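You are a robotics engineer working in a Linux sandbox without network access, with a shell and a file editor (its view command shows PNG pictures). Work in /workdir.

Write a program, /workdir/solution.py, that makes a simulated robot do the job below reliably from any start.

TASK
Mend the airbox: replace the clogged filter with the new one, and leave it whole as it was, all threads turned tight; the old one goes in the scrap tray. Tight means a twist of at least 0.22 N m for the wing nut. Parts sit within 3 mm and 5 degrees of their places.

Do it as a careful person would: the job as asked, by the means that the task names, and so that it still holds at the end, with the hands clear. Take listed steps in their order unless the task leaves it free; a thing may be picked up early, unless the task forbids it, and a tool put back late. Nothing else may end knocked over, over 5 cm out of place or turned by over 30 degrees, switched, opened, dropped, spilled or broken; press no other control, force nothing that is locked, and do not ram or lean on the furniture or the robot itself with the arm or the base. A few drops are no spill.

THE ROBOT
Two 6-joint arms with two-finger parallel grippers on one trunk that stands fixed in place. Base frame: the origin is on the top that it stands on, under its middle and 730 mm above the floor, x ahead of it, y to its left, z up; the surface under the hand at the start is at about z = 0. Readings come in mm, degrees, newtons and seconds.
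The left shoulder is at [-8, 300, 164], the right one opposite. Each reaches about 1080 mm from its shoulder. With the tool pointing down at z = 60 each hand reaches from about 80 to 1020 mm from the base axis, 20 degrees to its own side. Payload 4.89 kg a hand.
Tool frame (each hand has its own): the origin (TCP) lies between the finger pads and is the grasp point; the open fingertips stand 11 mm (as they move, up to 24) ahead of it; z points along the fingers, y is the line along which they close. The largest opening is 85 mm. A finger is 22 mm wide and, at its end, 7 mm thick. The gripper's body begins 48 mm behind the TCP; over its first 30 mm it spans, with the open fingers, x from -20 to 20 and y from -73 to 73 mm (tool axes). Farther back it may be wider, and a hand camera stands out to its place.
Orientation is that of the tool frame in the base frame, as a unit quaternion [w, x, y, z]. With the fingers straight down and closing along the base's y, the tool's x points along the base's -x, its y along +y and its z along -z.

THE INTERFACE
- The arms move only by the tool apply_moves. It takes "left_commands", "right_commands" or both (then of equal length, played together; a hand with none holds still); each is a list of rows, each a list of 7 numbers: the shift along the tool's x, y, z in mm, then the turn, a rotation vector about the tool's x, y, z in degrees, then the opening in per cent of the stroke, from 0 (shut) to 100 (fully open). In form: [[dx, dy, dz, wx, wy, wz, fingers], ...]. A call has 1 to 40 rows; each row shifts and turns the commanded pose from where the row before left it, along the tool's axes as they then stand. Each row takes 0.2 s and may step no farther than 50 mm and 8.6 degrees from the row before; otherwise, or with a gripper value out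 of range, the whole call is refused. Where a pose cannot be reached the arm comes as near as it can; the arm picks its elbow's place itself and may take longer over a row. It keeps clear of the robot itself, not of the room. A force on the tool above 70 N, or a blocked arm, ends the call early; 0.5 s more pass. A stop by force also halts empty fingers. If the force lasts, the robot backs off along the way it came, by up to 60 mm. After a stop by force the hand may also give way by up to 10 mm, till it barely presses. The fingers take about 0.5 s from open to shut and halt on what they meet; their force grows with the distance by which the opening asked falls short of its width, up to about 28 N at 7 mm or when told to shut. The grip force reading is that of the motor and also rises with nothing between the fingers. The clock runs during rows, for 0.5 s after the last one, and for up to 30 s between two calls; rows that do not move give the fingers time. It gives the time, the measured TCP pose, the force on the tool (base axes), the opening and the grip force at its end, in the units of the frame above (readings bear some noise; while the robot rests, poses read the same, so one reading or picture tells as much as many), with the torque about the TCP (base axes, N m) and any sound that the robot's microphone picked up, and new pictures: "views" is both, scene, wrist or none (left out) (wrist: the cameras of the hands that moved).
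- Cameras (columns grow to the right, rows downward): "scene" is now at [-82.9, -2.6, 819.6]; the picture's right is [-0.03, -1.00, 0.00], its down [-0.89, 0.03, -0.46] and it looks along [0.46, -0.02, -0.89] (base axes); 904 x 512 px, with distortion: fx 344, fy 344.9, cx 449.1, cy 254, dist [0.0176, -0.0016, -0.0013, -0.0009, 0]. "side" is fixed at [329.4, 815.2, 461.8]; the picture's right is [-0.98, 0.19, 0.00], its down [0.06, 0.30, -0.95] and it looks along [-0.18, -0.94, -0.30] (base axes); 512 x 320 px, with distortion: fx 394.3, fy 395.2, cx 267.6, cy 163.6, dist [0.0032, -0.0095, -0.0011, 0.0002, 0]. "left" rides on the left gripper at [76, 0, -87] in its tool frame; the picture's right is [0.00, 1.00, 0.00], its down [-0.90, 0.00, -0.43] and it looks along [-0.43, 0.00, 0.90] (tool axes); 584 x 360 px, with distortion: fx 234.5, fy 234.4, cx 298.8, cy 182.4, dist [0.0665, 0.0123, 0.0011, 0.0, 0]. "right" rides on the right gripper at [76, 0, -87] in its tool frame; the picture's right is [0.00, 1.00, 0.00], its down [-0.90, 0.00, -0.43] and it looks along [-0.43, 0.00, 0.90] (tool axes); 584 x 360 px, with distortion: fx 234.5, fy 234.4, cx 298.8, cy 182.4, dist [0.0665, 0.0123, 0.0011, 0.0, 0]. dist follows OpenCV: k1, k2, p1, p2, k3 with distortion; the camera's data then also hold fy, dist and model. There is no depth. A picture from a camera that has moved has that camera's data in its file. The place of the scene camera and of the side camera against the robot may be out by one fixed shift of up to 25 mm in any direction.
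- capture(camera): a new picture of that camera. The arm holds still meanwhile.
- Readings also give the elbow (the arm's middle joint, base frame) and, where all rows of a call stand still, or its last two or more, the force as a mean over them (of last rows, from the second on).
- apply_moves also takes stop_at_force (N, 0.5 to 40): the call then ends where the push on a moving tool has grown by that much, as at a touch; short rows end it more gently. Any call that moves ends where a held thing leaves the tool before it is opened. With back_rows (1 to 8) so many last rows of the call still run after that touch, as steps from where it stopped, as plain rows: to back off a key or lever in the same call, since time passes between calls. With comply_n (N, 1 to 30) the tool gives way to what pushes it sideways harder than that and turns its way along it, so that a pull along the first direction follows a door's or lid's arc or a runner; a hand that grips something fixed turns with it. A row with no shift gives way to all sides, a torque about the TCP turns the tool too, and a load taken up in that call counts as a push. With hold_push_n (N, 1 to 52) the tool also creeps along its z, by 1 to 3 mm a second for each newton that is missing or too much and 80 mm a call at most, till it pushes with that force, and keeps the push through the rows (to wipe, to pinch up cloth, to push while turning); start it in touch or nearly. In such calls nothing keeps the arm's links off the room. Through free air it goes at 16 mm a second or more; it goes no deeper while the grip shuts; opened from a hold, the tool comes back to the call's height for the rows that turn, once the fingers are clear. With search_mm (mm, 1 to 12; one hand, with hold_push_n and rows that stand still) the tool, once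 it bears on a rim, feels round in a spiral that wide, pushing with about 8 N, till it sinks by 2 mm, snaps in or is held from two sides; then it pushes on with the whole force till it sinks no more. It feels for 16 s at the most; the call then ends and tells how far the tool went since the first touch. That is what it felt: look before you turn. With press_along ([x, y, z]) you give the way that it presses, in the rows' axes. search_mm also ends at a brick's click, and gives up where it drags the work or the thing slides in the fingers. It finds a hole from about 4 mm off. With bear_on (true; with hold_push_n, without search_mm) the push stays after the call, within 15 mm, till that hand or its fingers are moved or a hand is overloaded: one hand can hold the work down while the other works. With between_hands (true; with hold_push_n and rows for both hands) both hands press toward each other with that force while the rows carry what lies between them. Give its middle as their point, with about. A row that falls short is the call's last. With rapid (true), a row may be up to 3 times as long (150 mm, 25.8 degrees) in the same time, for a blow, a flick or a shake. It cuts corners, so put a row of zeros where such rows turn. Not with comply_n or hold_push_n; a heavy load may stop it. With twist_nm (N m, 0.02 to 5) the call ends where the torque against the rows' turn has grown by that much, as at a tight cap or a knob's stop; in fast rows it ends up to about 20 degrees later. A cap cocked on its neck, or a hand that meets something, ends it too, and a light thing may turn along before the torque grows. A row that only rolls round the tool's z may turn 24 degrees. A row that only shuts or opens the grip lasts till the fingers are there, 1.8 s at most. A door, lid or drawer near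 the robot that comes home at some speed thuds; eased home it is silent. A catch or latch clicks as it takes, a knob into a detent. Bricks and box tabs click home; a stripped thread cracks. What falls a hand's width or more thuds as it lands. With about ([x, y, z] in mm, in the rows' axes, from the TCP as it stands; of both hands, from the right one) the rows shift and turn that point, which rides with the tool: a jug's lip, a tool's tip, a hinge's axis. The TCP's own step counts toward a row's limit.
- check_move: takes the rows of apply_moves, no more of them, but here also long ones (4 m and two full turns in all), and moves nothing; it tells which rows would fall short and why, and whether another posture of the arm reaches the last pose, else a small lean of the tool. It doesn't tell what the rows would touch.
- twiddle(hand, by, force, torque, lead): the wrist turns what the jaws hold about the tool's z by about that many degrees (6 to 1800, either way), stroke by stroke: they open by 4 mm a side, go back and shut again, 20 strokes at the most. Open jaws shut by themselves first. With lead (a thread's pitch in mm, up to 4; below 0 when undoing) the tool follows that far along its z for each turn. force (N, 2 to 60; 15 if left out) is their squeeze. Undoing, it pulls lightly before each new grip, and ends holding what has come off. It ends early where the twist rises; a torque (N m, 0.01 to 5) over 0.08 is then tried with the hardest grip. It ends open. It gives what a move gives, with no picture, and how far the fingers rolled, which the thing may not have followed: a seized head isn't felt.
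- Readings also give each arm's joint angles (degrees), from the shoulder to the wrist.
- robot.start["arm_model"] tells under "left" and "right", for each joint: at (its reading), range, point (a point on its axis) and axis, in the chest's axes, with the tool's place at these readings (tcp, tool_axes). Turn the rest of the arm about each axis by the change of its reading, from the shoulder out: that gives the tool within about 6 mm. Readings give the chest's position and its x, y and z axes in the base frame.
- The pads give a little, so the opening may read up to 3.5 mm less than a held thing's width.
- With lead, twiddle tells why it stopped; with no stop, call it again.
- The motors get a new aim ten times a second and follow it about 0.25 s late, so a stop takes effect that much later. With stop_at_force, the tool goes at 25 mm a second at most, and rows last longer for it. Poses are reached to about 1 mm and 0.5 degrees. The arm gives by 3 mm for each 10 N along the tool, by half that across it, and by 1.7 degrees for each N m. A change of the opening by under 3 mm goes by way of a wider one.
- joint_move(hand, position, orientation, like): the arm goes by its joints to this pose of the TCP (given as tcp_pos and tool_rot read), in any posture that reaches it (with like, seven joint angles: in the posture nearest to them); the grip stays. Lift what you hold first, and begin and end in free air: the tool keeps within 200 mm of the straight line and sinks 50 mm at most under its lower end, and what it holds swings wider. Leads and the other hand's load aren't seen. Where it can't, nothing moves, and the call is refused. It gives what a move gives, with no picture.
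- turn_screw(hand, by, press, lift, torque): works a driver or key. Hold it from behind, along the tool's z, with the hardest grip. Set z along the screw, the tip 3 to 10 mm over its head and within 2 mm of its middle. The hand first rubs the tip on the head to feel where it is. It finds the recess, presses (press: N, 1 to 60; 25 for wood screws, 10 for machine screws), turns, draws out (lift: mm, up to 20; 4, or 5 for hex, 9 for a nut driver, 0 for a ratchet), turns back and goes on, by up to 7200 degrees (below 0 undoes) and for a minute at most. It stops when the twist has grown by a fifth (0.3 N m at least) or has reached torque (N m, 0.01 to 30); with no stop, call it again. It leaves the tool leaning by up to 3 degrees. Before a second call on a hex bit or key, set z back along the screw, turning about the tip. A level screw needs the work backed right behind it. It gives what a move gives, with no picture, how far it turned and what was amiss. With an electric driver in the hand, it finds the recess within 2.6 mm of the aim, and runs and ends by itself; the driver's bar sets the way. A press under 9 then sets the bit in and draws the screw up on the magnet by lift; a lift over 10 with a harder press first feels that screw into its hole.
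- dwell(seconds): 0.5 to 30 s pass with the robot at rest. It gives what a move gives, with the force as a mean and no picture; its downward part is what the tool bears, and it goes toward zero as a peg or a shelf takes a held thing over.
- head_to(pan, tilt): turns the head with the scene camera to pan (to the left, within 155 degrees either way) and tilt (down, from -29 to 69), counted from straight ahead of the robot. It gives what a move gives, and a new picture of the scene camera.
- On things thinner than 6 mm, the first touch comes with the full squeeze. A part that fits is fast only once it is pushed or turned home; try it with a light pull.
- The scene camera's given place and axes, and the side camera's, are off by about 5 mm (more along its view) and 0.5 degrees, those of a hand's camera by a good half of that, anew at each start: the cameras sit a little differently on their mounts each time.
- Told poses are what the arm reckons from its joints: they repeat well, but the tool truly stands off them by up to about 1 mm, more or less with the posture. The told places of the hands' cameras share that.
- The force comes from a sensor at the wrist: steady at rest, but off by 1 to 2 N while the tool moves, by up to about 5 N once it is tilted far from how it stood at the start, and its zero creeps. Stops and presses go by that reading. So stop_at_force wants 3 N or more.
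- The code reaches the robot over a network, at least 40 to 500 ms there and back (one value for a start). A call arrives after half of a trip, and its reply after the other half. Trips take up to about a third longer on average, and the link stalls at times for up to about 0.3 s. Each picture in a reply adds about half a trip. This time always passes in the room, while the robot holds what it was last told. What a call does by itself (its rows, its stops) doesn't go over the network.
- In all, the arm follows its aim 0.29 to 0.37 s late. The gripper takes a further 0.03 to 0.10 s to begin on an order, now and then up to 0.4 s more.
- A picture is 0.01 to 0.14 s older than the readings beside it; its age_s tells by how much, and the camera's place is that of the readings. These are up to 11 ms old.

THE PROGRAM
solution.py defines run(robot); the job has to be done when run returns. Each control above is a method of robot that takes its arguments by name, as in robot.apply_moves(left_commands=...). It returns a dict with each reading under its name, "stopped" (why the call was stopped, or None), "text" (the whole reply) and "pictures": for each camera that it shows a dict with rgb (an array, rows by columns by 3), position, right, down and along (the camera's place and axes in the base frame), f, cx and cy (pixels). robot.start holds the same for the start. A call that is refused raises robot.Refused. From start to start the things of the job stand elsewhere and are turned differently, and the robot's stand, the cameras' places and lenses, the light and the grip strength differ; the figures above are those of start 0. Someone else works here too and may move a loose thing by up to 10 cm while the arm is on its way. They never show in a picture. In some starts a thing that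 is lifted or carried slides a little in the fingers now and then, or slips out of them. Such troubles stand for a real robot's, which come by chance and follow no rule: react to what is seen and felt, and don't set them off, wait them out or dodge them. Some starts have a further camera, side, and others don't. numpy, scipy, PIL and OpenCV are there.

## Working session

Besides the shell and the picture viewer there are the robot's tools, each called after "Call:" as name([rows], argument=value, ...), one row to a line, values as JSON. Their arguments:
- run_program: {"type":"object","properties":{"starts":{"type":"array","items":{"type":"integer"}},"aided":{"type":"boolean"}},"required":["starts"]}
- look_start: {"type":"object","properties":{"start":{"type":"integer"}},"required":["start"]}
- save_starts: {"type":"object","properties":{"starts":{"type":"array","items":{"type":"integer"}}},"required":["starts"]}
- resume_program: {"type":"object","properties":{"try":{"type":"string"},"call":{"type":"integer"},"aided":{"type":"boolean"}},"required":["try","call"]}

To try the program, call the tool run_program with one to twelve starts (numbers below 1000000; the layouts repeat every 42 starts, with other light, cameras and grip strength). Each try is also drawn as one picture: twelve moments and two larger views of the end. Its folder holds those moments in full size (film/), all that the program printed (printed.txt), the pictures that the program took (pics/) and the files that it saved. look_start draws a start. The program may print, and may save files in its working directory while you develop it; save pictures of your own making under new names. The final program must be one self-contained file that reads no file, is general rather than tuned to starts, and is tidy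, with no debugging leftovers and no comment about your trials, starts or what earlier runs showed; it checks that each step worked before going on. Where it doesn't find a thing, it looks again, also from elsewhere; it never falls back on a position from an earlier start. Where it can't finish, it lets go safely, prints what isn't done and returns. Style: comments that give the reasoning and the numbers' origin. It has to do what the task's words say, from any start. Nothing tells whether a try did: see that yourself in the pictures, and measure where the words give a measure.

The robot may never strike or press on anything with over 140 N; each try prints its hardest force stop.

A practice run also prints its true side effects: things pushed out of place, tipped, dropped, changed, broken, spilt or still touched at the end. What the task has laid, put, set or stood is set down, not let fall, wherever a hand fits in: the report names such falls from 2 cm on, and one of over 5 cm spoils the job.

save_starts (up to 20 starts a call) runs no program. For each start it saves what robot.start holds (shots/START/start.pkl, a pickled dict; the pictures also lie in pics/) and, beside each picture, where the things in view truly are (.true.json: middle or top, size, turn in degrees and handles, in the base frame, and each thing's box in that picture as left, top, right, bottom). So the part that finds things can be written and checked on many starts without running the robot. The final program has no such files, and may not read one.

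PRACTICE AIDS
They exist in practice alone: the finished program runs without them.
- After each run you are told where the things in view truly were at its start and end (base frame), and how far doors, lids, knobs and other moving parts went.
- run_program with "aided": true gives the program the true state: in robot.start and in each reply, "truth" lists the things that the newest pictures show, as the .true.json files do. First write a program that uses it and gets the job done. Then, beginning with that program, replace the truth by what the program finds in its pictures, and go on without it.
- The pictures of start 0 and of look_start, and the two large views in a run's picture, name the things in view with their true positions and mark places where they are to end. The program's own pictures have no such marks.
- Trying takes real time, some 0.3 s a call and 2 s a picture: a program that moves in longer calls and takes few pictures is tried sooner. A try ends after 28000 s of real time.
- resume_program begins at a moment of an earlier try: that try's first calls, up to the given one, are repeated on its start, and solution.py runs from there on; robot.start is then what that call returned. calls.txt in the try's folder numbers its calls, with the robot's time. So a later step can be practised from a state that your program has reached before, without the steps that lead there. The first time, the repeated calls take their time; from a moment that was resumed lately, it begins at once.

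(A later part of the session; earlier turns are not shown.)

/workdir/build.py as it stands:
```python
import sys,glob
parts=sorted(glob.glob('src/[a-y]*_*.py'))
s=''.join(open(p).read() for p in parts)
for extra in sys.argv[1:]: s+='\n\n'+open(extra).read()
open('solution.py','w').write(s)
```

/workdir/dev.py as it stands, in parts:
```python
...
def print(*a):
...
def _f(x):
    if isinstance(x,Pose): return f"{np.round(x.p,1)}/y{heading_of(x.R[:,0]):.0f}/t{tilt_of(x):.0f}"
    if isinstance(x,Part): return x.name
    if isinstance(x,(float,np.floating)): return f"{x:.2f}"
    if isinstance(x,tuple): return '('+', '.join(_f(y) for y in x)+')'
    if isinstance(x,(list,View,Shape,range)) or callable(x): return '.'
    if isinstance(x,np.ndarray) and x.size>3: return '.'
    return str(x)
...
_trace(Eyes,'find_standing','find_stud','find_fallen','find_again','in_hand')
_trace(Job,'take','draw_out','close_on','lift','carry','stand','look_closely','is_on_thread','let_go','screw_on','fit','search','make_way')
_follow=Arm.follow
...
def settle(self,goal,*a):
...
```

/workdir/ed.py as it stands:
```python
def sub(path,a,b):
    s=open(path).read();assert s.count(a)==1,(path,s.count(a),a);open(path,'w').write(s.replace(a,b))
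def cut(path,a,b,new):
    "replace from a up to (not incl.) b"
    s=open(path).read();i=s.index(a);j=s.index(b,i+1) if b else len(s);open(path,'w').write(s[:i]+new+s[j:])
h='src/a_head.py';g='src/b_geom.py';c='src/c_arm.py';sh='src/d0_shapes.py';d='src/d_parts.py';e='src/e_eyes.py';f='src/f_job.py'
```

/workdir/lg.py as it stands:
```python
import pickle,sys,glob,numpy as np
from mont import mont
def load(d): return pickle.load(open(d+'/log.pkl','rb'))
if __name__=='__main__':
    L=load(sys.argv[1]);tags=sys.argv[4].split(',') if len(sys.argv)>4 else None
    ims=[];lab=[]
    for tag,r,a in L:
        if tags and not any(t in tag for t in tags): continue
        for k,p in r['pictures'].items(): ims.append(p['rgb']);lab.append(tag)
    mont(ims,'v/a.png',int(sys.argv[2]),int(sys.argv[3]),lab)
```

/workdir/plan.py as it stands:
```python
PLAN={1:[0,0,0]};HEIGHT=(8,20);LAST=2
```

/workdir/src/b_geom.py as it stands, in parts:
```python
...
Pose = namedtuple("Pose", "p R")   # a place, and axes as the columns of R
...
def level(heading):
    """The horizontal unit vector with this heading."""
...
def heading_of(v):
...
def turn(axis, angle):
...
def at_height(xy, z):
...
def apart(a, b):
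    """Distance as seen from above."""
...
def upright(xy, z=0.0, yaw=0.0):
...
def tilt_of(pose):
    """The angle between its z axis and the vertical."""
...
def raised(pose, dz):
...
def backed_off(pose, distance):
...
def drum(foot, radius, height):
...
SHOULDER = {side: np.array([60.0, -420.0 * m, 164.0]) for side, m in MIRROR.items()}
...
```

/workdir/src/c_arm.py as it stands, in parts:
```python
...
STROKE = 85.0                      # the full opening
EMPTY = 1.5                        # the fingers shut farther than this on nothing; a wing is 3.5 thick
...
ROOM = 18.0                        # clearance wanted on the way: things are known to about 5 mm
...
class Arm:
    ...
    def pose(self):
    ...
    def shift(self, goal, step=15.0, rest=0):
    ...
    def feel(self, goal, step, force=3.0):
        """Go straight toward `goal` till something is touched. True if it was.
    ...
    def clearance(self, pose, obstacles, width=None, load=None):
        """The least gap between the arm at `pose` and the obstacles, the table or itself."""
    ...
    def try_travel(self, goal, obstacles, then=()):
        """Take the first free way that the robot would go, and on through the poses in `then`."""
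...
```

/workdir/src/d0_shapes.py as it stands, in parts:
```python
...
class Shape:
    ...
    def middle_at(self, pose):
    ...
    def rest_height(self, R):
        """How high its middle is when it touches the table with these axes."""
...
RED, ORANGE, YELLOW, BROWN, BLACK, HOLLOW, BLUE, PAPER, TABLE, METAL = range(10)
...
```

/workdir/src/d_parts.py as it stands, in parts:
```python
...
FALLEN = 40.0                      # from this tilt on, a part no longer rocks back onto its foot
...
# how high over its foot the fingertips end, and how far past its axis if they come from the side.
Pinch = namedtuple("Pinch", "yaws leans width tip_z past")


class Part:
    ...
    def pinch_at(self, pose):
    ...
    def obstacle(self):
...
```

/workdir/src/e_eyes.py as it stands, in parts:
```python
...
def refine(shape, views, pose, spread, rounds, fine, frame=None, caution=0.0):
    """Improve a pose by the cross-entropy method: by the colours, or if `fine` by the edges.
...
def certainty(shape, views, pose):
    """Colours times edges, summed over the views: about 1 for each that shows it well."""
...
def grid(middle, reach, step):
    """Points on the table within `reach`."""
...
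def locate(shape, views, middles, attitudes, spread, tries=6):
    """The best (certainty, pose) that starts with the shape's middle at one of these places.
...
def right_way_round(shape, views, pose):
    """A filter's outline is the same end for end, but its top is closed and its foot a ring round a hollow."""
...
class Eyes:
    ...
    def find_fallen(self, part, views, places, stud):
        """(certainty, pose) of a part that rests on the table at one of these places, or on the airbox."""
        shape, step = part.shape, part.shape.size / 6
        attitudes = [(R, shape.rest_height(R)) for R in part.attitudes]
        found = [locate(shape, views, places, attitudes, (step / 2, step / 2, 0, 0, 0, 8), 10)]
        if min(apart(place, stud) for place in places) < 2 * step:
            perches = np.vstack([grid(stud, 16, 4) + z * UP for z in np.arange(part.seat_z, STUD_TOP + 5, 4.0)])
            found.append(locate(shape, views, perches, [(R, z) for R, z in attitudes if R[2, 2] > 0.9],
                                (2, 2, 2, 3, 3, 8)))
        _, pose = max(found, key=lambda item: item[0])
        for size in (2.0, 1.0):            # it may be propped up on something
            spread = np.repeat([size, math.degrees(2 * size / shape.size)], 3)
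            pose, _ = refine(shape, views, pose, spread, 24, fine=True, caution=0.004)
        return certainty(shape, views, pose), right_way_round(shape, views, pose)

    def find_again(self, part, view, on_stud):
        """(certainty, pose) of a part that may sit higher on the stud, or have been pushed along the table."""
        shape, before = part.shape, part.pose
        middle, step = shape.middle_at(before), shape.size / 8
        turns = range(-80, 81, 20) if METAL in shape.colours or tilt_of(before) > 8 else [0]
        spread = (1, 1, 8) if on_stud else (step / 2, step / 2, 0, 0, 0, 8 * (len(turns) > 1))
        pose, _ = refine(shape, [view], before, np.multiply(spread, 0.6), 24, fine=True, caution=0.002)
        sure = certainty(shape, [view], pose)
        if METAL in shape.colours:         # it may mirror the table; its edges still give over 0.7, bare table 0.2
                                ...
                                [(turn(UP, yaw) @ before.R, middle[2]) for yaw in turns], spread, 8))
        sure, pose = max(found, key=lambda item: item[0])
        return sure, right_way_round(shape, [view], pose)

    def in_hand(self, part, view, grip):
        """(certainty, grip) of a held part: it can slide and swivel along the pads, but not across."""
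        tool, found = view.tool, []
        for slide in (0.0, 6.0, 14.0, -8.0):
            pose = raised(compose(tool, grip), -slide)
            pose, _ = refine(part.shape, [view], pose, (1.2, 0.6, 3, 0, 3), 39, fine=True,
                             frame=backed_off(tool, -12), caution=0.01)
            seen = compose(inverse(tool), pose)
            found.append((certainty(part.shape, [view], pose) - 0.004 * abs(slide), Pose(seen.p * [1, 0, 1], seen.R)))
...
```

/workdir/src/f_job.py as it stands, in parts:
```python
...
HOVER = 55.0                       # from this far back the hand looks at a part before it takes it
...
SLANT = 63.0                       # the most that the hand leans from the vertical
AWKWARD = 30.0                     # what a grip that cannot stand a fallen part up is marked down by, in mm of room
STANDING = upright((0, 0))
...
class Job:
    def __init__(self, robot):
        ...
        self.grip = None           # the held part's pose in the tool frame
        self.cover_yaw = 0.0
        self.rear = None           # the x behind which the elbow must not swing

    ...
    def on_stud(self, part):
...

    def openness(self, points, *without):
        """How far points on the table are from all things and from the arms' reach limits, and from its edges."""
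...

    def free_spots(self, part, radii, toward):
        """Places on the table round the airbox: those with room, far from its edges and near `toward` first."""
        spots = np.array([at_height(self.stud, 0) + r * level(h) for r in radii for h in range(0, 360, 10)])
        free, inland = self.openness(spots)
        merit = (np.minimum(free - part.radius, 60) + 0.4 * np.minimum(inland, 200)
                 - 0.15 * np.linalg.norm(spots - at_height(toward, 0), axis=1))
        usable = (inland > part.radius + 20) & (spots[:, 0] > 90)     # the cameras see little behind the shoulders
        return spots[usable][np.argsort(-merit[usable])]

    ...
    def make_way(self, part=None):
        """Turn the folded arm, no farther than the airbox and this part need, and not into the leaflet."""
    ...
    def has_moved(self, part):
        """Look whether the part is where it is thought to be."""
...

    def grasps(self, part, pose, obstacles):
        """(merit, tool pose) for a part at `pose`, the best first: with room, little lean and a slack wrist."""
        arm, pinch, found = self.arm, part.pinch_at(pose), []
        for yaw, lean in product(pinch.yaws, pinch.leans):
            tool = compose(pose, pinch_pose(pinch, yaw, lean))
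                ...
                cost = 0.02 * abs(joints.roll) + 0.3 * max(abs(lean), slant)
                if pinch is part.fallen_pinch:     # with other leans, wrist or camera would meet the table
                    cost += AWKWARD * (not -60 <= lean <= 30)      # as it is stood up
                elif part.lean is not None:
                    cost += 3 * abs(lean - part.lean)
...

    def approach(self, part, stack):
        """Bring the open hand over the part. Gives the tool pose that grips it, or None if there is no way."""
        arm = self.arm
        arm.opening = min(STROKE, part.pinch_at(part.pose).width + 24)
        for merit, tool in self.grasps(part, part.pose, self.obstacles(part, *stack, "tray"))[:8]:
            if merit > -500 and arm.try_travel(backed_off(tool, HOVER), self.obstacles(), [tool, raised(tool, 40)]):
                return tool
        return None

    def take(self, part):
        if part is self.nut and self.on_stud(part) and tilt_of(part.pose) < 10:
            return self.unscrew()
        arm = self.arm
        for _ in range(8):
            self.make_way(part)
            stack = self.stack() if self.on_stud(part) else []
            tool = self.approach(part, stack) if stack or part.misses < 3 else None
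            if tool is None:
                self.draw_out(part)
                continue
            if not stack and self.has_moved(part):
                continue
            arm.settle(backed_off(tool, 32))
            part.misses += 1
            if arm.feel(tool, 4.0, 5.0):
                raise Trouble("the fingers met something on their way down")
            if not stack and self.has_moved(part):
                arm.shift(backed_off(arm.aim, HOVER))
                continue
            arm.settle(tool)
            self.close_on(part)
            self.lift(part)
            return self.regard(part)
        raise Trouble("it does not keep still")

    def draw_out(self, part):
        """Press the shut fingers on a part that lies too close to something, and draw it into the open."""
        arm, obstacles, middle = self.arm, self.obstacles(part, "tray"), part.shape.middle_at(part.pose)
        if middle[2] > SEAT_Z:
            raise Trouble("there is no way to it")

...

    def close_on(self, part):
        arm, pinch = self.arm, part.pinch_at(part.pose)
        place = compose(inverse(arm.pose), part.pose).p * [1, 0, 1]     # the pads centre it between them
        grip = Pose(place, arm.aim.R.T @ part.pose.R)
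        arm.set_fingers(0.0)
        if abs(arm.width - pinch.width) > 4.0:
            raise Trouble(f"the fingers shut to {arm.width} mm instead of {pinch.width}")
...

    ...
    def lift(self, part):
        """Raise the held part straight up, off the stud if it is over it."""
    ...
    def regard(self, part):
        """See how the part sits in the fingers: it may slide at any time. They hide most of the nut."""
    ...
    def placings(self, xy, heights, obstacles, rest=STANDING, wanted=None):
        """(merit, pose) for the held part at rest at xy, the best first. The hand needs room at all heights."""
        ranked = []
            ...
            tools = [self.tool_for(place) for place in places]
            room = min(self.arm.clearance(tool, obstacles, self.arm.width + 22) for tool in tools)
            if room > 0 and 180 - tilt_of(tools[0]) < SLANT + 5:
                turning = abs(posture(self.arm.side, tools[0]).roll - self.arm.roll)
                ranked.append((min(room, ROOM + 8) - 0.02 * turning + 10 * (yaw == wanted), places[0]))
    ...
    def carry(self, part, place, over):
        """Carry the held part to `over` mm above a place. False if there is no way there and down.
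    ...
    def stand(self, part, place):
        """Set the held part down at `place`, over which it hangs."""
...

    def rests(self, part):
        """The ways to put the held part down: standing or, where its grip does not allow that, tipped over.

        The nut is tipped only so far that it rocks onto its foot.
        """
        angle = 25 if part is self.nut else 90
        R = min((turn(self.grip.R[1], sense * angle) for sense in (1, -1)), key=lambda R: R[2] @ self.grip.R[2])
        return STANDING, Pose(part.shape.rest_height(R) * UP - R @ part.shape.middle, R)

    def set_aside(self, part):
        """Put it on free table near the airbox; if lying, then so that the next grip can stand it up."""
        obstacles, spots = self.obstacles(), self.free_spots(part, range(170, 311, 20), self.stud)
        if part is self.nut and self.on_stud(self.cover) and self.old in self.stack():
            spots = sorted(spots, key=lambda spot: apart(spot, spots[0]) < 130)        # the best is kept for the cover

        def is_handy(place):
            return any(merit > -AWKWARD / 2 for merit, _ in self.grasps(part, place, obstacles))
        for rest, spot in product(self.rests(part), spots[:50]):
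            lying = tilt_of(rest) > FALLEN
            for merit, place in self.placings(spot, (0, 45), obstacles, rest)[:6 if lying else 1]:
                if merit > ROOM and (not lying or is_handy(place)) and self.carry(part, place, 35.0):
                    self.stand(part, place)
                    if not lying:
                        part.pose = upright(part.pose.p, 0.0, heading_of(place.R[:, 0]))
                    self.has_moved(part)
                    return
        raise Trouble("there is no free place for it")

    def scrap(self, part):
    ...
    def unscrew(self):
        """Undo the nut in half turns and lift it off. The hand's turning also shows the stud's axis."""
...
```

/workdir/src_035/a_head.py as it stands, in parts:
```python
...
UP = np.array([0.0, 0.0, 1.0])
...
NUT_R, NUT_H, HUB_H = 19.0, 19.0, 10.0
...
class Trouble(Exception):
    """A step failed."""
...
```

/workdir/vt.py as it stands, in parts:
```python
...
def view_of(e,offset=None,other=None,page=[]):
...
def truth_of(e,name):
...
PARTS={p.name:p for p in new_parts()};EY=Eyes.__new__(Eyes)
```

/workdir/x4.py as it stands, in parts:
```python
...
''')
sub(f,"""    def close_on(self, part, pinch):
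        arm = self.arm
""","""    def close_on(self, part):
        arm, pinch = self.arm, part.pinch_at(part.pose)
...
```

```bash
cd /workdir && grep -v "is_on_thread\|look_closely\|make_way\| search " runs/037_start2/out.txt | sed -n '/DROP wing/,$p' | head -90 | cut -c1-190
```

```text
  DROP wing nut [311.4   6.6  43.9]/y104/t52
   239.1 #11 find_fallen wing nut . . [130.  -99.8 194.5] -> (1.45, [322.1 -45.5   8.7]/y118/t111) 
   252.7 #13 find_fallen wing nut . . [130.  -99.8 194.5] -> (1.40, [322.3 -45.8   5.8]/y118/t103) 
DROPPED wing nut found [322.3 -45.8   5.8]/y118/t103
   stop 261.5 [330.3 -41.5  38.2]/y60/t180 stopped in row 9 (left hand): the force on the tool changed by as much as was asked; the c []
   278.5 #15 find_fallen wing nut . . [130.  -99.8 194.5] -> (1.09, [323.7 -44.8  10.9]/y115/t116) 
   291.9 #17 find_fallen wing nut . . [130.  -99.8 194.5] -> (1.50, [323.8 -46.    6.4]/y117/t105) 
   291.9 #17 draw_out wing nut -> None @[330.1 -40.8  83. ]/y45/t180 w85.3 r-90 F[-0.2 -0.3  0.2] T0.0
   stop 307.5 [332.3 -41.8  37.9]/y75/t180 stopped in row 10 (left hand): the force on the tool changed by as much as was asked; the  []
   325.1 #19 find_fallen wing nut . . [130.  -99.8 194.5] -> (1.24, [325.4 -46.1   8.1]/y113/t112) 
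   338.5 #21 find_fallen wing nut . . [130.  -99.8 194.5] -> (1.45, [325.4 -45.8   6.5]/y113/t105) 
   338.5 #21 draw_out wing nut -> None @[331.9 -42.3  81.3]/y45/t180 w85.3 r-90 F[-0.1 -0.6  0.1] T0.01
   stop 352.4 [333.7 -42.6  38.2]/y75/t180 stopped in row 9 (left hand): the force on the tool changed by as much as was asked; the c []
   370.0 #23 find_fallen wing nut . . [130.  -99.8 194.5] -> (1.32, [326.6 -45.4   9.3]/y111/t109) 
   383.1 #25 find_fallen wing nut . . [130.  -99.8 194.5] -> (1.49, [327.5 -45.4   6.5]/y112/t104) 
   383.1 #25 draw_out wing nut -> None @[335.2 -41.6  84.1]/y45/t180 w85.3 r-90 F[-0.2 -0.2  0.2] T0.01
   stop 402.4 [335.9 -42.1  38.3]/y-180/t180 stopped in row 10 (left hand): the force on the tool changed by as much as was asked; the  []
   420.3 #27 find_fallen wing nut . . [130.  -99.8 194.5] -> (0.94, [315.8 -41.    1.2]/y55/t3) 
   432.8 #29 find_fallen wing nut . . [130.  -99.8 194.5] -> (1.52, [315.  -41.5  -0.9]/y56/t6) 
   432.8 #29 draw_out wing nut -> None @[315.6 -40.9  89.9]/y-136/t180 w85.3 r90 F[0.1 0.  0.2] T0.0
   441.4 #30 find_again wing nut . False -> (0.97, [316.  -40.6   0. ]/y55/t0) 
   445.8 #31 find_again wing nut . False -> (0.97, [316.5 -40.3   0. ]/y57/t0) 
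   449.4 #31 close_on wing nut -> None @[315.7 -40.5  26.7]/y56/t180 w12.2 r-78 F[ 0.3 -0.1  0.1] T0.01
   451.8 #31 lift wing nut -> None @[315.5 -40.5  66.4]/y56/t180 w12.2 r-78 F[ 0.  -0.2 -0.2] T-0.01
   451.8 #31 take wing nut -> None @[315.5 -40.5  66.4]/y56/t180 w12.2 r-78 F[ 0.  -0.2 -0.2] T-0.01
   455.6 #31 carry wing nut [ 290.8 -234.8    0. ]/y60/t0 35.00 -> True @[ 290.3 -234.4   61.3]/y60/t180 w12.2 r-61 F[ 0.4  0.3 -0.2] T0.01
   stop 461.6 [ 289.9 -234.7   26.6]/y60/t180 stopped in row 21 (left hand): the force on the tool changed by as much as was asked; the  []
   465.0 #31 stand wing nut [ 290.8 -234.8    0. ]/y60/t0 -> None @[ 290.3 -234.6   81.5]/y60/t180 w34.6 r-61 F[ 0.  -0.4 -0.5] T0.0
   465.0 #32 find_again wing nut . False -> (1.02, [ 289.4 -234.1    0. ]/y60/t0) 
RESTORED wing nut [ 289.8 -234.8    0. ]/y60/t0
   467.8 #33 find_again wing nut . False -> (0.96, [ 289.2 -233.9    0. ]/y59/t0) 
   473.6 #34 find_again wing nut . False -> (0.88, [ 290.  -233.7    0. ]/y60/t0) 
   477.2 #34 close_on wing nut -> None @[ 289.6 -234.5   26.6]/y60/t180 w12.2 r-60 F[ 0.5 -0.2  0.5] T0.02
   479.6 #34 lift wing nut -> None @[ 289.5 -234.6   66.4]/y60/t180 w12.2 r-60 F[ 0.  -0.2 -0.5] T-0.01
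   479.6 #34 take wing nut -> None @[ 289.5 -234.6   66.4]/y60/t180 w12.2 r-60 F[ 0.  -0.2 -0.5] T-0.01
  DROP wing nut [123.3 121.7  47.3]/y144/t48
   504.7 #36 find_fallen wing nut . . [130.  -99.8 194.5] -> (0.58, [108.8 129.5  12.6]/y174/t116) 
   516.8 #38 find_fallen wing nut . . [130.  -99.8 194.5] -> (0.73, [108.3 129.4   8.9]/y174/t115) 
DROPPED wing nut found [108.3 129.4   8.9]/y174/t115
   stop 534.7 [108.4 137.   37.8]/y0/t180 stopped in row 12 (left hand): the force on the tool changed by as much as was asked; the  []
   552.2 #40 find_fallen wing nut . . [130.  -99.8 194.5] -> (0.84, [108.9 121.9   1.2]/y180/t5) 
   564.6 #42 find_fallen wing nut . . [130.  -99.8 194.5] -> (1.70, [109.5 120.9  -1. ]/y-180/t4) 
   564.6 #42 draw_out wing nut -> None @[108.9 120.8  88.8]/y36/t180 w85.3 r-90 F[ 0.2 -0.1  0.4] T0.01
   stop 576.6 [109.  120.9  40.9]/y0/t180 stopped in row 12 (left hand): the force on the tool changed by as much as was asked; the  []
   594.1 #44 find_fallen wing nut . . [130.  -99.8 194.5] -> (1.95, [109.  109.5   6.8]/y-3/t100) 
   607.5 #46 find_fallen wing nut . . [130.  -99.8 194.5] -> (1.57, [108.4 109.1   7. ]/y-2/t110) 
   607.5 #46 draw_out wing nut -> None @[108.7  99.9  84.3]/y33/t180 w85.3 r-90 F[ 0.  -0.1  0.2] T0.02
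   stop 623.1 [108.3 100.9  36. ]/y-0/t180 stopped in row 11 (left hand): the force on the tool changed by as much as was asked; the  []
   640.9 #48 find_fallen wing nut . . [130.  -99.8 194.5] -> (1.66, [109.5 109.3  10.5]/y-1/t111) 
   654.2 #50 find_fallen wing nut . . [130.  -99.8 194.5] -> (1.64, [108.5 109.1   7.7]/y-1/t108) 
   654.2 #50 draw_out wing nut -> None @[109.3 100.4  85.7]/y34/t180 w85.3 r-90 F[0.2 0.2 0.1] T0.0
   stop 664.5 [108.5 100.   35.7]/y0/t180 stopped in row 12 (left hand): the force on the tool changed by as much as was asked; the  []
   stop 668.7 [148.6  77.6  23.9]/y0/t180 stopped in row 18 (left hand): the force on the tool passed its limit at 70 N (the reading []
   681.9 #52 find_fallen wing nut . . [130.  -99.8 194.5] -> (1.39, [109.5 108.9  11.5]/y-1/t118) 
   695.2 #54 find_fallen wing nut . . [130.  -99.8 194.5] -> (1.70, [108.1 109.3   6.8]/y1/t105) 
   695.2 #54 draw_out wing nut -> None @[109.2 100.5  86. ]/y33/t180 w85.3 r-90 F[ 0.2  0.1 -0.4] T0.0
   stop 705.7 [108.9 100.3  35.7]/y0/t180 stopped in row 12 (left hand): the force on the tool changed by as much as was asked; the  []
   stop 709.7 [146.5  79.8  23.5]/y0/t180 stopped in row 17 (left hand): the force on the tool passed its limit at 70 N (the reading []
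   722.9 #56 find_fallen wing nut . . [130.  -99.8 194.5] -> (1.94, [108.8 109.1   6.9]/y2/t100) 
   736.2 #58 find_fallen wing nut . . [130.  -99.8 194.5] -> (1.59, [108.3 109.    6.9]/y1/t107) 
   736.2 #58 draw_out wing nut -> None @[108.9 100.2  84.6]/y33/t180 w85.3 r-90 F[-0.1  0.  -0.3] T0.01
   stop 746.7 [108.8 100.1  35.8]/y0/t180 stopped in row 13 (left hand): the force on the tool changed by as much as was asked; the  []
   stop 751.3 [152.3  75.4  23.6]/y0/t180 stopped in row 19 (left hand): the force on the tool passed its limit at 70 N (the reading []
   764.4 #60 find_fallen wing nut . . [130.  -99.8 194.5] -> (1.84, [108.3 110.    6.6]/y5/t99) 
   777.6 #62 find_fallen wing nut . . [130.  -99.8 194.5] -> (1.49, [108.4 109.1   9. ]/y3/t113) 
   777.6 #62 draw_out wing nut -> None @[109.4 100.6  84. ]/y33/t180 w85.3 r-90 F[0.6 0.3 0. ] T0.01
   stop 788.3 [109.2 100.   35.7]/y0/t180 stopped in row 15 (left hand): the force on the tool changed by as much as was asked; the  []
   806.0 #64 find_fallen wing nut . . [130.  -99.8 194.5] -> (1.83, [108.6 109.4   7.5]/y5/t101) 
   819.2 #66 find_fallen wing nut . . [130.  -99.8 194.5] -> (1.68, [107.9 109.4   5.8]/y6/t98) 
   819.2 #66 draw_out wing nut -> None @[109.7 100.   83.9]/y33/t180 w85.3 r-90 F[ 0.4  0.1 -0.4] T0.02
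   831.8 #67 find_again wing nut . False -> (1.11, [108.7 109.4   5.8]/y5/t98) 
   841.8 #68 find_again wing nut . False -> (0.68, [108.2 109.7   5.8]/y6/t98) 
   845.4 #68 close_on wing nut -> None @[109.3  98.9  24.4]/y-84/t171 w38.2 r155 F[0.3 0.1 0.5] T0.01
   847.6 #68 lift wing nut -> None @[109.   99.5  58.1]/y-84/t171 w38.2 r155 F[ 0.3  0.1 -0.4] T-0.01
   847.6 #68 take wing nut -> None @[109.   99.5  58.1]/y-84/t171 w38.2 r155 F[ 0.3  0.1 -0.4] T-0.01
wing nut: there is no free place for it
   850.3 #68 lift wing nut -> None @[109.1  99.2  73.1]/y-84/t172 w38.2 r155 F[ 0.3  0.  -0.1] T-0.02
   stop 857.4 [108.7  98.4  24.4]/y-84/t171 stopped in row 26 (left hand): the force on the tool changed by as much as was asked; the  []
   862.4 #68 let_go wing nut -> [109.3  99.2  24.4] @[109.6  90.7  78.9]/y-84/t172 w60.8 r156 F[ 0.3  0.2 -0.5] T-0.01
   875.2 #70 find_fallen wing nut . . [130.  -99.8 194.5] -> (1.63, [106.6 109.7   6.4]/y3/t95) 
   888.4 #72 find_fallen wing nut . . [130.  -99.8 194.5] -> (1.58, [105.6 109.1   5.3]/y7/t97) 
   893.1 #73 find_again wing nut . False -> (1.15, [106.7 108.8   5.3]/y5/t97) 
   899.1 #74 find_again wing nut . False -> (0.60, [107.3 108.3   5.3]/y5/t97) 
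   904.2 #74 close_on wing nut -> None @[106.7  99.3  24.1]/y-83/t173 w38.2 r157 F[ 0.2 -0.   0.9] T-0.01
   906.6 #74 lift wing nut -> None @[106.3  99.3  59.5]/y-83/t173 w38.2 r157 F[ 0.3  0.3 -0.6] T-0.01
   906.6 #74 take wing nut -> None @[106.3  99.3  59.5]/y-83/t173 w38.2 r157 F[ 0.3  0.3 -0.6] T-0.01
wing nut: there is no free place for it
   909.1 #74 lift wing nut -> None @[106.3  99.   74.7]/y-83/t173 w38.2 r157 F[ 0.5 -0.2 -0.8] T-0.01
   stop 916.8 [106.4  99.7  23.9]/y-83/t173 stopped in row 29 (left hand): the force on the tool changed by as much as was asked; the  []
   921.8 #74 let_go wing nut -> [106.8  99.3  23.9] @[106.7  93.5  78.6]/y-83/t173 w60.5 r157 F[ 0.6  0.1 -0.3] T0.0
```

```bash
cd /workdir && cat > x5.py <<'EOF'
from ed import *
cut(f,"    def openness(self","        merit = (np.minimum(free",'''    def free_spots(self, part, radii, toward):
        """Places on the table round the airbox: those with room, far from its edges and near `toward` first."""
        spots = np.array([at_height(self.stud, 0) + r * level(h) for r in radii for h in range(0, 360, 10)])
        feet = [drum(upright(foot), 170, 200) for foot in SHOULDER.values()]
        plate = drum(upright(self.stud), 100, 8)
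        free = np.min([obstacle(spots + 10 * UP) for obstacle in [*self.obstacles(), plate, *feet]], axis=0)
        inland = np.minimum(spots[:, :2] - self.table[0], self.table[1] - spots[:, :2]).min(axis=1)
''')
cut(f,"    def grasps(self","        for yaw, lean in product(pinch.yaws",'''    def grasps(self, part, pose, obstacles, pinch=None):
        """(merit, tool pose) for a part at `pose`, the best first: with room, little lean and a slack wrist."""
        arm, pinch, found = self.arm, pinch or part.pinch_at(pose), []
''')
cut(f,"    def approach(self","    def close_on(",'''    def approach(self, part, stack):
        """Bring the open hand over the part. Gives the pinch and the tool pose that grips it."""
        arm, obstacles = self.arm, self.obstacles(part, *stack, "tray")
        ways = [(part.pinch_at(part.pose), [part.pose])]
        if part is self.nut and not stack:     # it is small enough to end up close against something
            middle = part.shape.middle_at(part.pose)
            anyhow = ANYHOW, [upright(middle + 7 * level(h)) for h in range(0, 360, 60)]
            ways = [anyhow] if part.misses > 2 else ways + [anyhow]
        for pinch, poses in ways:
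            arm.opening = min(STROKE, pinch.width + 24)
            options = [option for pose in poses for option in self.grasps(part, pose, obstacles, pinch)]
            for merit, tool in sorted(options, key=lambda option: -option[0])[:8]:
                if merit > -500 and arm.try_travel(backed_off(tool, HOVER), self.obstacles(), [tool, raised(tool, 40)]):
                    return pinch, tool
        raise Trouble("there is no way to it")

    def take(self, part):
        if part is self.nut and self.on_stud(part) and tilt_of(part.pose) < 10:
            return self.unscrew()
        arm = self.arm
        for _ in range(8):
            self.make_way(part)
            stack = self.stack() if self.on_stud(part) else []
            pinch, tool = self.approach(part, stack)
            if not stack and self.has_moved(part):
                continue
            arm.settle(backed_off(tool, 32))
            part.misses += 1
            if arm.feel(tool, 4.0, 5.0):
                raise Trouble("the fingers met something on their way down")
            if not stack and self.has_moved(part):
                arm.shift(backed_off(arm.aim, HOVER))
                continue
            arm.settle(tool)
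            self.close_on(part, pinch)
            self.lift(part)
            return self.regard(part)
        raise Trouble("it does not keep still")

''')
sub(f,"""    def close_on(self, part):
        arm, pinch = self.arm, part.pinch_at(part.pose)
""","""    def close_on(self, part, pinch):
        arm, self.taken_as = self.arm, part.pose.R
""")
sub(f,"        if abs(arm.width - pinch.width) > 4.0:","        if arm.width < EMPTY or pinch is not ANYHOW and abs(arm.width - pinch.width) > 4.0:")
sub(f,"        self.cover_yaw = 0.0\n","        self.taken_as = None       # and its axes before it was taken\n        self.cover_yaw = 0.0\n")
sub(d,'''width tip_z past")
''','''width tip_z past")
ANYHOW = Pinch(range(0, 360, 15), (-12, 0, 12), 2 * NUT_R, 1.0, 0.0)     # only to move the nut, however it lies
''')
cut(f,"    def rests(self","        raise Trouble(\"there is no free place",'''    def rests(self, part):
        """The ways to put the held part down: standing or, where its grip does not allow that, tipped over.

        The nut is tipped only so far that it rocks onto its foot, or else laid as it lay.
        """
        angle = 25 if part is self.nut else 90
        tipped = min((turn(self.grip.R[1], sense * angle) for sense in (1, -1)), key=lambda R: R[2] @ self.grip.R[2])
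        return [STANDING] + [Pose(part.shape.rest_height(R) * UP - R @ part.shape.middle, R) for R in (tipped, self.taken_as)]

    def set_aside(self, part):
        """Put it on free table near the airbox; if lying, then so that the next grip can stand it up."""
        obstacles, spots = self.obstacles(), self.free_spots(part, range(170, 311, 20), self.stud)
        if part is self.nut and self.on_stud(self.cover) and self.old in self.stack():
            spots = sorted(spots, key=lambda spot: apart(spot, spots[0]) < 130)        # the best is kept for the cover

        def is_handy(place):
            awkward = AWKWARD * (part is not self.nut)
            return any(merit > -AWKWARD / 2 - AWKWARD + awkward for merit, _ in self.grasps(part, place, obstacles))
        for rest, least, spot in product(self.rests(part), (ROOM, 0.0), spots[:80]):
            lying = tilt_of(rest) > FALLEN
            for merit, place in self.placings(spot, (0, 45), obstacles, rest)[:6 if lying else 1]:
                if merit > least and (not lying or is_handy(place)) and self.carry(part, place, 35.0):
                    self.stand(part, place)
                    if not lying:
                        part.pose = upright(part.pose.p, 0.0, heading_of(place.R[:, 0]))
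                    self.has_moved(part)
                    return
''')
sub(f,"""            awkward = AWKWARD * (part is not self.nut)
            return any(merit > -AWKWARD / 2 - AWKWARD + awkward for merit, _ in""","""            return any(merit > -AWKWARD / 2 for merit, _ in""")
sub(f,"""                if pinch is part.fallen_pinch:     # with other leans, wrist or camera would meet the table
                    cost += AWKWARD * (not -60 <= lean <= 30)      # as it is stood up
""","""                if pinch is part.fallen_pinch:     # with other leans, wrist or camera would meet the table
                    cost += AWKWARD * (part is not self.nut and not -60 <= lean <= 30)     # as it is stood up
""")
sub(f,"""            room = min(self.arm.clearance(tool, obstacles, self.arm.width + 22) for tool in tools)
            if room > 0 and 180 - tilt_of(tools[0]) < SLANT + 5:
""","""            if 180 - tilt_of(tools[0]) > SLANT + 5:
                return []
            room = min(self.arm.clearance(tool, obstacles, self.arm.width + 22) for tool in tools)
            if room > 0:
""")
sub('dev.py',"'take','draw_out','close_on'","'take','approach','close_on'")
sub('dev.py',"    if isinstance(x,Pose):","    if isinstance(x,Pinch): return f'P{x.width}/{x.tip_z}'\n    if isinstance(x,Pose):")
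EOF
python3 x5.py; python3 build.py dev.py dev_drop.py plan.py && python3 -c "import solution" && grep -v "is_on_thread\|look_closely\|make_way\| search " runs/037_start17/out.txt | sed -n '/DROP wing/,$p' | grep -v "find_fallen\|draw_out" | grep -B12 -A3 "RESTORED\|nowhere" | cut -c1-190 | head -90
```

```text
   995.9 #81 take wing nut -> RAISED @[315.2 283.4  86.7]/y-30/t180 w85.3 r90 F[-0.3 -1.  -0.2] T0.03
wing nut: it does not keep still
   1001.4 #81 let_go wing nut -> [314.7 284.2  -0. ] @[315.2 283.  142.3]/y-30/t180 w85.3 r90 F[-0.4 -1.1  0.2] T0.02
   1027.2 #86 find_again wing nut . False -> (0.86, [314.7 284.    0. ]/y117/t0) 
   1031.7 #87 find_again wing nut . False -> (0.94, [315.2 283.1   0. ]/y118/t0) 
   1035.5 #87 close_on wing nut -> None @[315.  283.9  26.5]/y-61/t180 w12.8 r59 F[-0.2 -0.3 -0.1] T0.02
   1037.9 #87 lift wing nut -> None @[315.  283.3  66.3]/y-61/t180 w12.8 r59 F[-0.1 -0.5  0.3] T0.0
   1037.9 #87 take wing nut -> None @[315.  283.3  66.3]/y-61/t180 w12.8 r59 F[-0.1 -0.5  0.3] T0.0
   1039.8 #87 carry wing nut [369.9 310.    0. ]/y120/t0 35.00 -> True @[370.4 309.5  61.5]/y-60/t180 w12.8 r63 F[ 0.4 -0.6  0.6] T0.02
   stop 1045.9 [370.3 309.6  26.2]/y-60/t180 stopped in row 21 (right hand): the force on the tool changed by as much as was asked; the []
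   1049.4 #87 stand wing nut [369.9 310.    0. ]/y120/t0 -> None @[370.3 309.3  81.6]/y-60/t180 w34.9 r63 F[ 0.  -1.1 -0.4] T0.02
   1049.4 #88 find_again wing nut . False -> (0.93, [371.  309.4   0. ]/y120/t0) 
RESTORED wing nut [370.3 309.8   0. ]/y120/t0
   1052.2 #89 find_again wing nut . False -> (0.93, [371.1 309.4   0. ]/y120/t0) 
   1056.8 #90 find_again wing nut . False -> (1.03, [371.2 309.1   0. ]/y121/t0) 
   1060.8 #90 close_on wing nut -> None @[370.4 309.9  26.7]/y-60/t180 w12.8 r63 F[ 0.6 -0.4  0. ] T0.01
--
   3388.9 #306 let_go wing nut -> [ 367.5 -115.8    4.9] @[ 357.8 -119.6  175.3]/y-63/t180 w85.3 r90 F[-0.6 -1.5 -0.7] T0.01
   stop 3426.4 [ 359.5 -118.7   37.6]/y-105/t180 stopped in row 12 (right hand): the force on the tool changed by as much as was asked; the []
   stop 3469.6 [ 359.2 -119.3   37.6]/y-105/t180 stopped in row 11 (right hand): the force on the tool changed by as much as was asked; the []
   3507.3 #319 find_again wing nut . False -> (1.09, [ 365.1 -116.6   11.1]/y-64/t119) 
   3513.5 #320 find_again wing nut . False -> (1.13, [ 364.3 -116.3   11.1]/y-63/t119) 
   3517.2 #320 close_on wing nut -> None @[ 352.2 -124.1   26.6]/y-159/t151 w38.0 r-4 F[ 0.2 -3.   7.2] T0.02
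   3519.2 #320 lift wing nut -> None @[ 352.3 -123.1   50.3]/y-159/t151 w38.0 r-4 F[ 0.1 -0.6  0.1] T0.06
   3519.2 #320 take wing nut -> None @[ 352.3 -123.1   50.3]/y-159/t151 w38.0 r-4 F[ 0.1 -0.6  0.1] T0.06
   3525.7 #320 carry wing nut [ 478.8 -181.9    2.9]/y-90/t25 35.00 -> True @[ 492.8 -182.1   52.9]/y180/t115 w37.6 r-4 F[-2.8 -3.3 -2.3] T-0.34
   stop 3531.5 [ 492.8 -181.7   19.9]/y180/t115 stopped in row 19 (right hand): the force on the tool changed by as much as was asked; the []
   3535.0 #320 stand wing nut [ 478.8 -181.9    2.9]/y-90/t25 -> None @[ 542.9 -182.    43.1]/y180/t115 w59.2 r-4 F[-2.5 -3.4 -2.4] T-0.35
   3535.0 #321 find_again wing nut . False -> (0.61, [ 475.4 -180.7    0. ]/y-85/t0) 
RESTORED wing nut [ 479.  -181.7    0. ]/y-90/t0
   3541.5 #322 find_again wing nut . False -> (0.85, [ 474.5 -181.2    0. ]/y-86/t0) 
   3560.1 #325 find_again wing nut . False -> (0.74, [ 474.3 -179.2   -1. ]/y96/t11) 
   3570.5 #326 find_again wing nut . False -> (0.68, [ 474.4 -178.6   -1. ]/y97/t11) 
   3577.0 #326 close_on wing nut -> None @[ 473.8 -183.3   26.4]/y-85/t169 w12.8 r87 F[-1.7 -1.6  1.9] T0.0
   3579.4 #326 lift wing nut -> None @[ 474.  -182.9   64.8]/y-85/t169 w12.8 r87 F[-0.2 -1.1 -1.7] T0.01
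   3579.4 #326 take wing nut -> None @[ 474.  -182.9   64.8]/y-85/t169 w12.8 r87 F[-0.2 -1.1 -1.7] T0.01
  DROP wing nut [ 323.3 -202.9   44.3]/y-118/t47
DROPPED wing nut found [ 334.7 -206.3    8.4]/y81/t109
   stop 3642.8 [ 343.  -207.4   38.8]/y0/t180 stopped in row 10 (right hand): the force on the tool changed by as much as was asked; the []
   3648.9 #330 take wing nut -> RAISED @[ 316.4 -160.1   58.1]/y0/t180 w0.0 r156 F[-1.3 -1.4 -0.9] T0.01
wing nut: it is nowhere to be seen
   3683.9 #330 let_go wing nut -> [ 316.5 -160.2   59.1] @[ 316.3 -159.8  112.5]/y0/t180 w22.1 r156 F[-0.5 -1.6 -1.2] T0.02
   stop 3725.3 [ 344.7 -208.6   39.1]/y0/t180 stopped in row 10 (right hand): the force on the tool changed by as much as was asked; the []
   3731.3 #334 take wing nut -> RAISED @[ 317.7 -161.    58. ]/y0/t180 w0.0 r157 F[-0.5 -1.7 -1.1] T0.0
wing nut: it is nowhere to be seen
   3766.2 #334 let_go wing nut -> [ 317.7 -161.3   59.3] @[ 317.2 -161.1  112.7]/y0/t180 w22.1 r157 F[-0.5 -1.6 -1.1] T0.01
   stop 3813.4 [ 345.6 -209.5   38.7]/y45/t179 stopped in row 11 (right hand): the force on the tool changed by as much as was asked; the []
   stop 3860.4 [ 348.1 -211.6   38.7]/y45/t180 stopped in row 11 (right hand): the force on the tool changed by as much as was asked; the []
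```

```bash
cd /workdir && cat > t45.py <<'EOF'
from vt import *
part=PARTS['wing nut'];shape=part.shape
for run in ['036_start2','036_start3','036_start7','036_start17','037_start2','037_start7','037_start17','037_start3']:
    L=load('runs/'+run);last=None;n=0
    for k in range(10,len(L)-1):
        if 'look_closely' in L[k][0] and 'look_closely' in L[k+1][0] and 'look_closely' not in L[k-1][0]:
            t=truth_of(L[k],'wing nut') or truth_of(L[k+1],'wing nut')
            if not t: continue
            key=(tuple(np.round(np.array(t['centre'][:2])/15)),t['tilt'])
            if key==last: continue
            last=key;n+=1
            if n>5: break
            V=[view_of(L[j],L[j][2]['offset']) for j in (k,k+1)];step=shape.size/6
            att=[(R,shape.rest_height(R)) for R in part.attitudes]
            s0,P=locate(shape,V,grid(np.array(t['centre'])+[3,-2,0],19,19/4),att,(step/2,step/2,0,0,0,8),10)
            Q=P
            for size in (2.0,1.0):
                Q,_=refine(shape,V,Q,np.repeat([size,math.degrees(2*size/shape.size)],3),24,fine=True,caution=0.004)
            s1=certainty(shape,V,Q)
            print(run,k,'true',t['centre'],t['tilt'],t['yaw'],'| rest %.2f t%.0f y%.0f'%(s0,tilt_of(P),heading_of(P.R[:,0])),shape.middle_at(P)-t['centre'],'| free %.2f t%.0f'%(s1,tilt_of(Q)),shape.middle_at(Q)-t['centre'],'ratio %.2f'%(s1/s0),flush=True)
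    del L
EOF
OMP_NUM_THREADS=1 python3 t45.py
```

```text
036_start2 12 true [339.0, 1.0, 7.0] 92 42.0 | rest 1.13 t112 y45 [-2.27  2.8  -1.33] | free 2.06 t90 [-1.23  1.31 -0.38] ratio 1.83
036_start2 21 true [341.0, 2.0, 5.0] 99 40.0 | rest 1.35 t112 y42 [-2.39  1.29  0.67] | free 1.72 t95 [-2.4   0.63  0.6 ] ratio 1.27
036_start3 12 true [254.0, -184.0, 5.0] 112 -134.0 | rest 2.14 t112 y46 [-0.16 -0.14  0.67] | free 2.19 t111 [ 0.17 -0.09  0.02] ratio 1.02
036_start7 12 true [243.0, -129.0, 5.0] 112 12.0 | rest 0.91 t112 y11 [0.32 1.41 0.67] | free 1.05 t104 [-0.51  1.21  0.28] ratio 1.15
036_start17 12 true [284.0, 220.0, 10.0] 0 -106.0 | rest 0.81 t0 y72 [ 0.53  0.85 -0.65] | free 0.80 t10 [0.94 0.9  0.18] ratio 0.98
037_start2 12 true [332.0, -41.0, 5.0] 112 -63.0 | rest 1.39 t112 y118 [-1.09 -0.22  0.67] | free 1.40 t103 [-1.6  -0.52 -1.05] ratio 1.01
037_start2 24 true [338.0, -42.0, 5.0] 112 -69.0 | rest 1.43 t112 y113 [-2.25 -0.    0.67] | free 1.48 t105 [-2.14 -0.11 -1.15] ratio 1.04
037_start2 28 true [317.0, -41.0, 10.0] 0 -124.0 | rest 1.36 t0 y56 [-0.97  0.36 -0.65] | free 1.52 t6 [-1.27  0.12 -1.56] ratio 1.12
037_start2 37 true [110.0, 139.0, 5.0] 112 -3.0 | rest 0.73 t112 y175 [-1.11 -0.92  0.67] | free 0.79 t112 [-1.21 -1.02 -0.15] ratio 1.09
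037_start2 41 true [110.0, 121.0, 10.0] 0 0.0 | rest 1.64 t0 y-179 [-1.56 -0.23 -0.65] | free 1.71 t3 [-1.16 -0.01 -1.62] ratio 1.05
037_start7 12 true [240.0, -126.0, 5.0] 112 -25.0 | rest 1.20 t112 y-27 [1.34 0.59 0.67] | free 1.41 t97 [ 0.24  0.21 -1.  ] ratio 1.18
037_start7 16 true [255.0, -111.0, 10.0] 0 -73.0 | rest 1.34 t0 y109 [ 0.21 -0.06 -0.65] | free 1.30 t4 [ 0.06 -0.07 -1.41] ratio 0.97
037_start7 25 true [263.0, 63.0, 5.0] 112 -157.0 | rest 2.14 t112 y-158 [-0.04 -1.17  0.67] | free 2.44 t108 [-0.02 -0.71  1.59] ratio 1.14
037_start7 37 true [267.0, 57.0, 5.0] 99 -157.0 | rest 2.15 t112 y-158 [ 0.33 -1.46  0.67] | free 2.85 t95 [-0.06 -0.76  1.6 ] ratio 1.32
037_start7 49 true [201.0, 60.0, 5.0] 99 -101.0 | rest 0.75 t112 y-103 [ 4.56 -0.96  0.67] | free 1.04 t105 [ 4.24 -1.82  4.07] ratio 1.38
037_start17 12 true [304.0, 275.0, 5.0] 99 51.0 | rest 1.81 t112 y-129 [ 0.62 -1.02  0.67] | free 1.94 t99 [ 0.13 -0.7   0.76] ratio 1.07
037_start17 28 true [300.0, 277.0, 5.0] 112 45.0 | rest 1.46 t112 y-135 [ 0.23 -0.58  0.67] | free 1.53 t112 [ 0.17 -0.44  1.17] ratio 1.05
037_start17 36 true [297.0, 278.0, 5.0] 112 48.0 | rest 1.34 t112 y-131 [ 0.68 -0.32  0.67] | free 1.35 t118 [ 0.82 -0.2   1.5 ] ratio 1.00
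037_start17 56 true [295.0, 278.0, 5.0] 99 55.0 | rest 1.87 t112 y-124 [ 1.02 -0.29  0.67] | free 1.82 t101 [ 0.9  -0.26 -0.15] ratio 0.97
037_start17 68 true [294.0, 283.0, 5.0] 112 59.0 | rest 1.46 t112 y-119 [1.12 0.08 0.67] | free 1.38 t107 [1.03 0.15 0.48] ratio 0.95
037_start3 12 true [236.0, -163.0, 10.0] 0 114.0 | rest 1.19 t0 y112 [ 0.38  0.06 -0.65] | free 1.35 t3 [ 0.45 -0.08 -2.47] ratio 1.13
037_start3 16 true [258.0, -164.0, 5.0] 99 76.0 | rest 2.04 t112 y75 [-1.16 -0.52  0.67] | free 2.56 t97 [-0.57 -0.15 -0.13] ratio 1.26
037_start3 22 true [193.0, -63.0, 5.0] 112 -115.0 | rest 2.01 t112 y64 [-0.68  0.02  0.67] | free 2.08 t110 [-0.55 -0.01 -0.19] ratio 1.03
037_start3 31 true [83.0, -126.0, 10.0] 0 4.0 | rest 1.45 t0 y2 [ 0.57  0.16 -0.65] | free 1.45 t3 [ 0.18  0.25 -2.35] ratio 1.00
037_start3 71 true [92.0, -111.0, 10.0] 0 15.0 | rest 1.56 t0 y-165 [-0.06 -0.03 -0.65] | free 1.61 t2 [ 0.11 -0.07 -1.71] ratio 1.04
```

```bash
cd /workdir && python3 - <<'EOF'
from ed import *
cut(e,"        _, pose = max(found, key=lambda item: item[0])\n        for size in (2.0, 1.0):","    def find_again",'''        sure, pose = max(found, key=lambda item: item[0])
        propped = pose
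        for size in (2.0, 1.0):
            spread = np.repeat([size, math.degrees(2 * size / shape.size)], 3)
            propped, _ = refine(shape, views, propped, spread, 24, fine=True, caution=0.004)
        # Left free to tilt, the small nut fits up to a third better even where it lies flat.
        if certainty(shape, views, propped) > (1.35 if METAL in shape.colours else 1.0) * sure:
            sure, pose = certainty(shape, views, propped), propped
        return sure, right_way_round(shape, views, pose)

''')
EOF
python3 build.py dev.py dev_drop.py plan.py && python3 -c "import solution"
```

```text
(no output)
```

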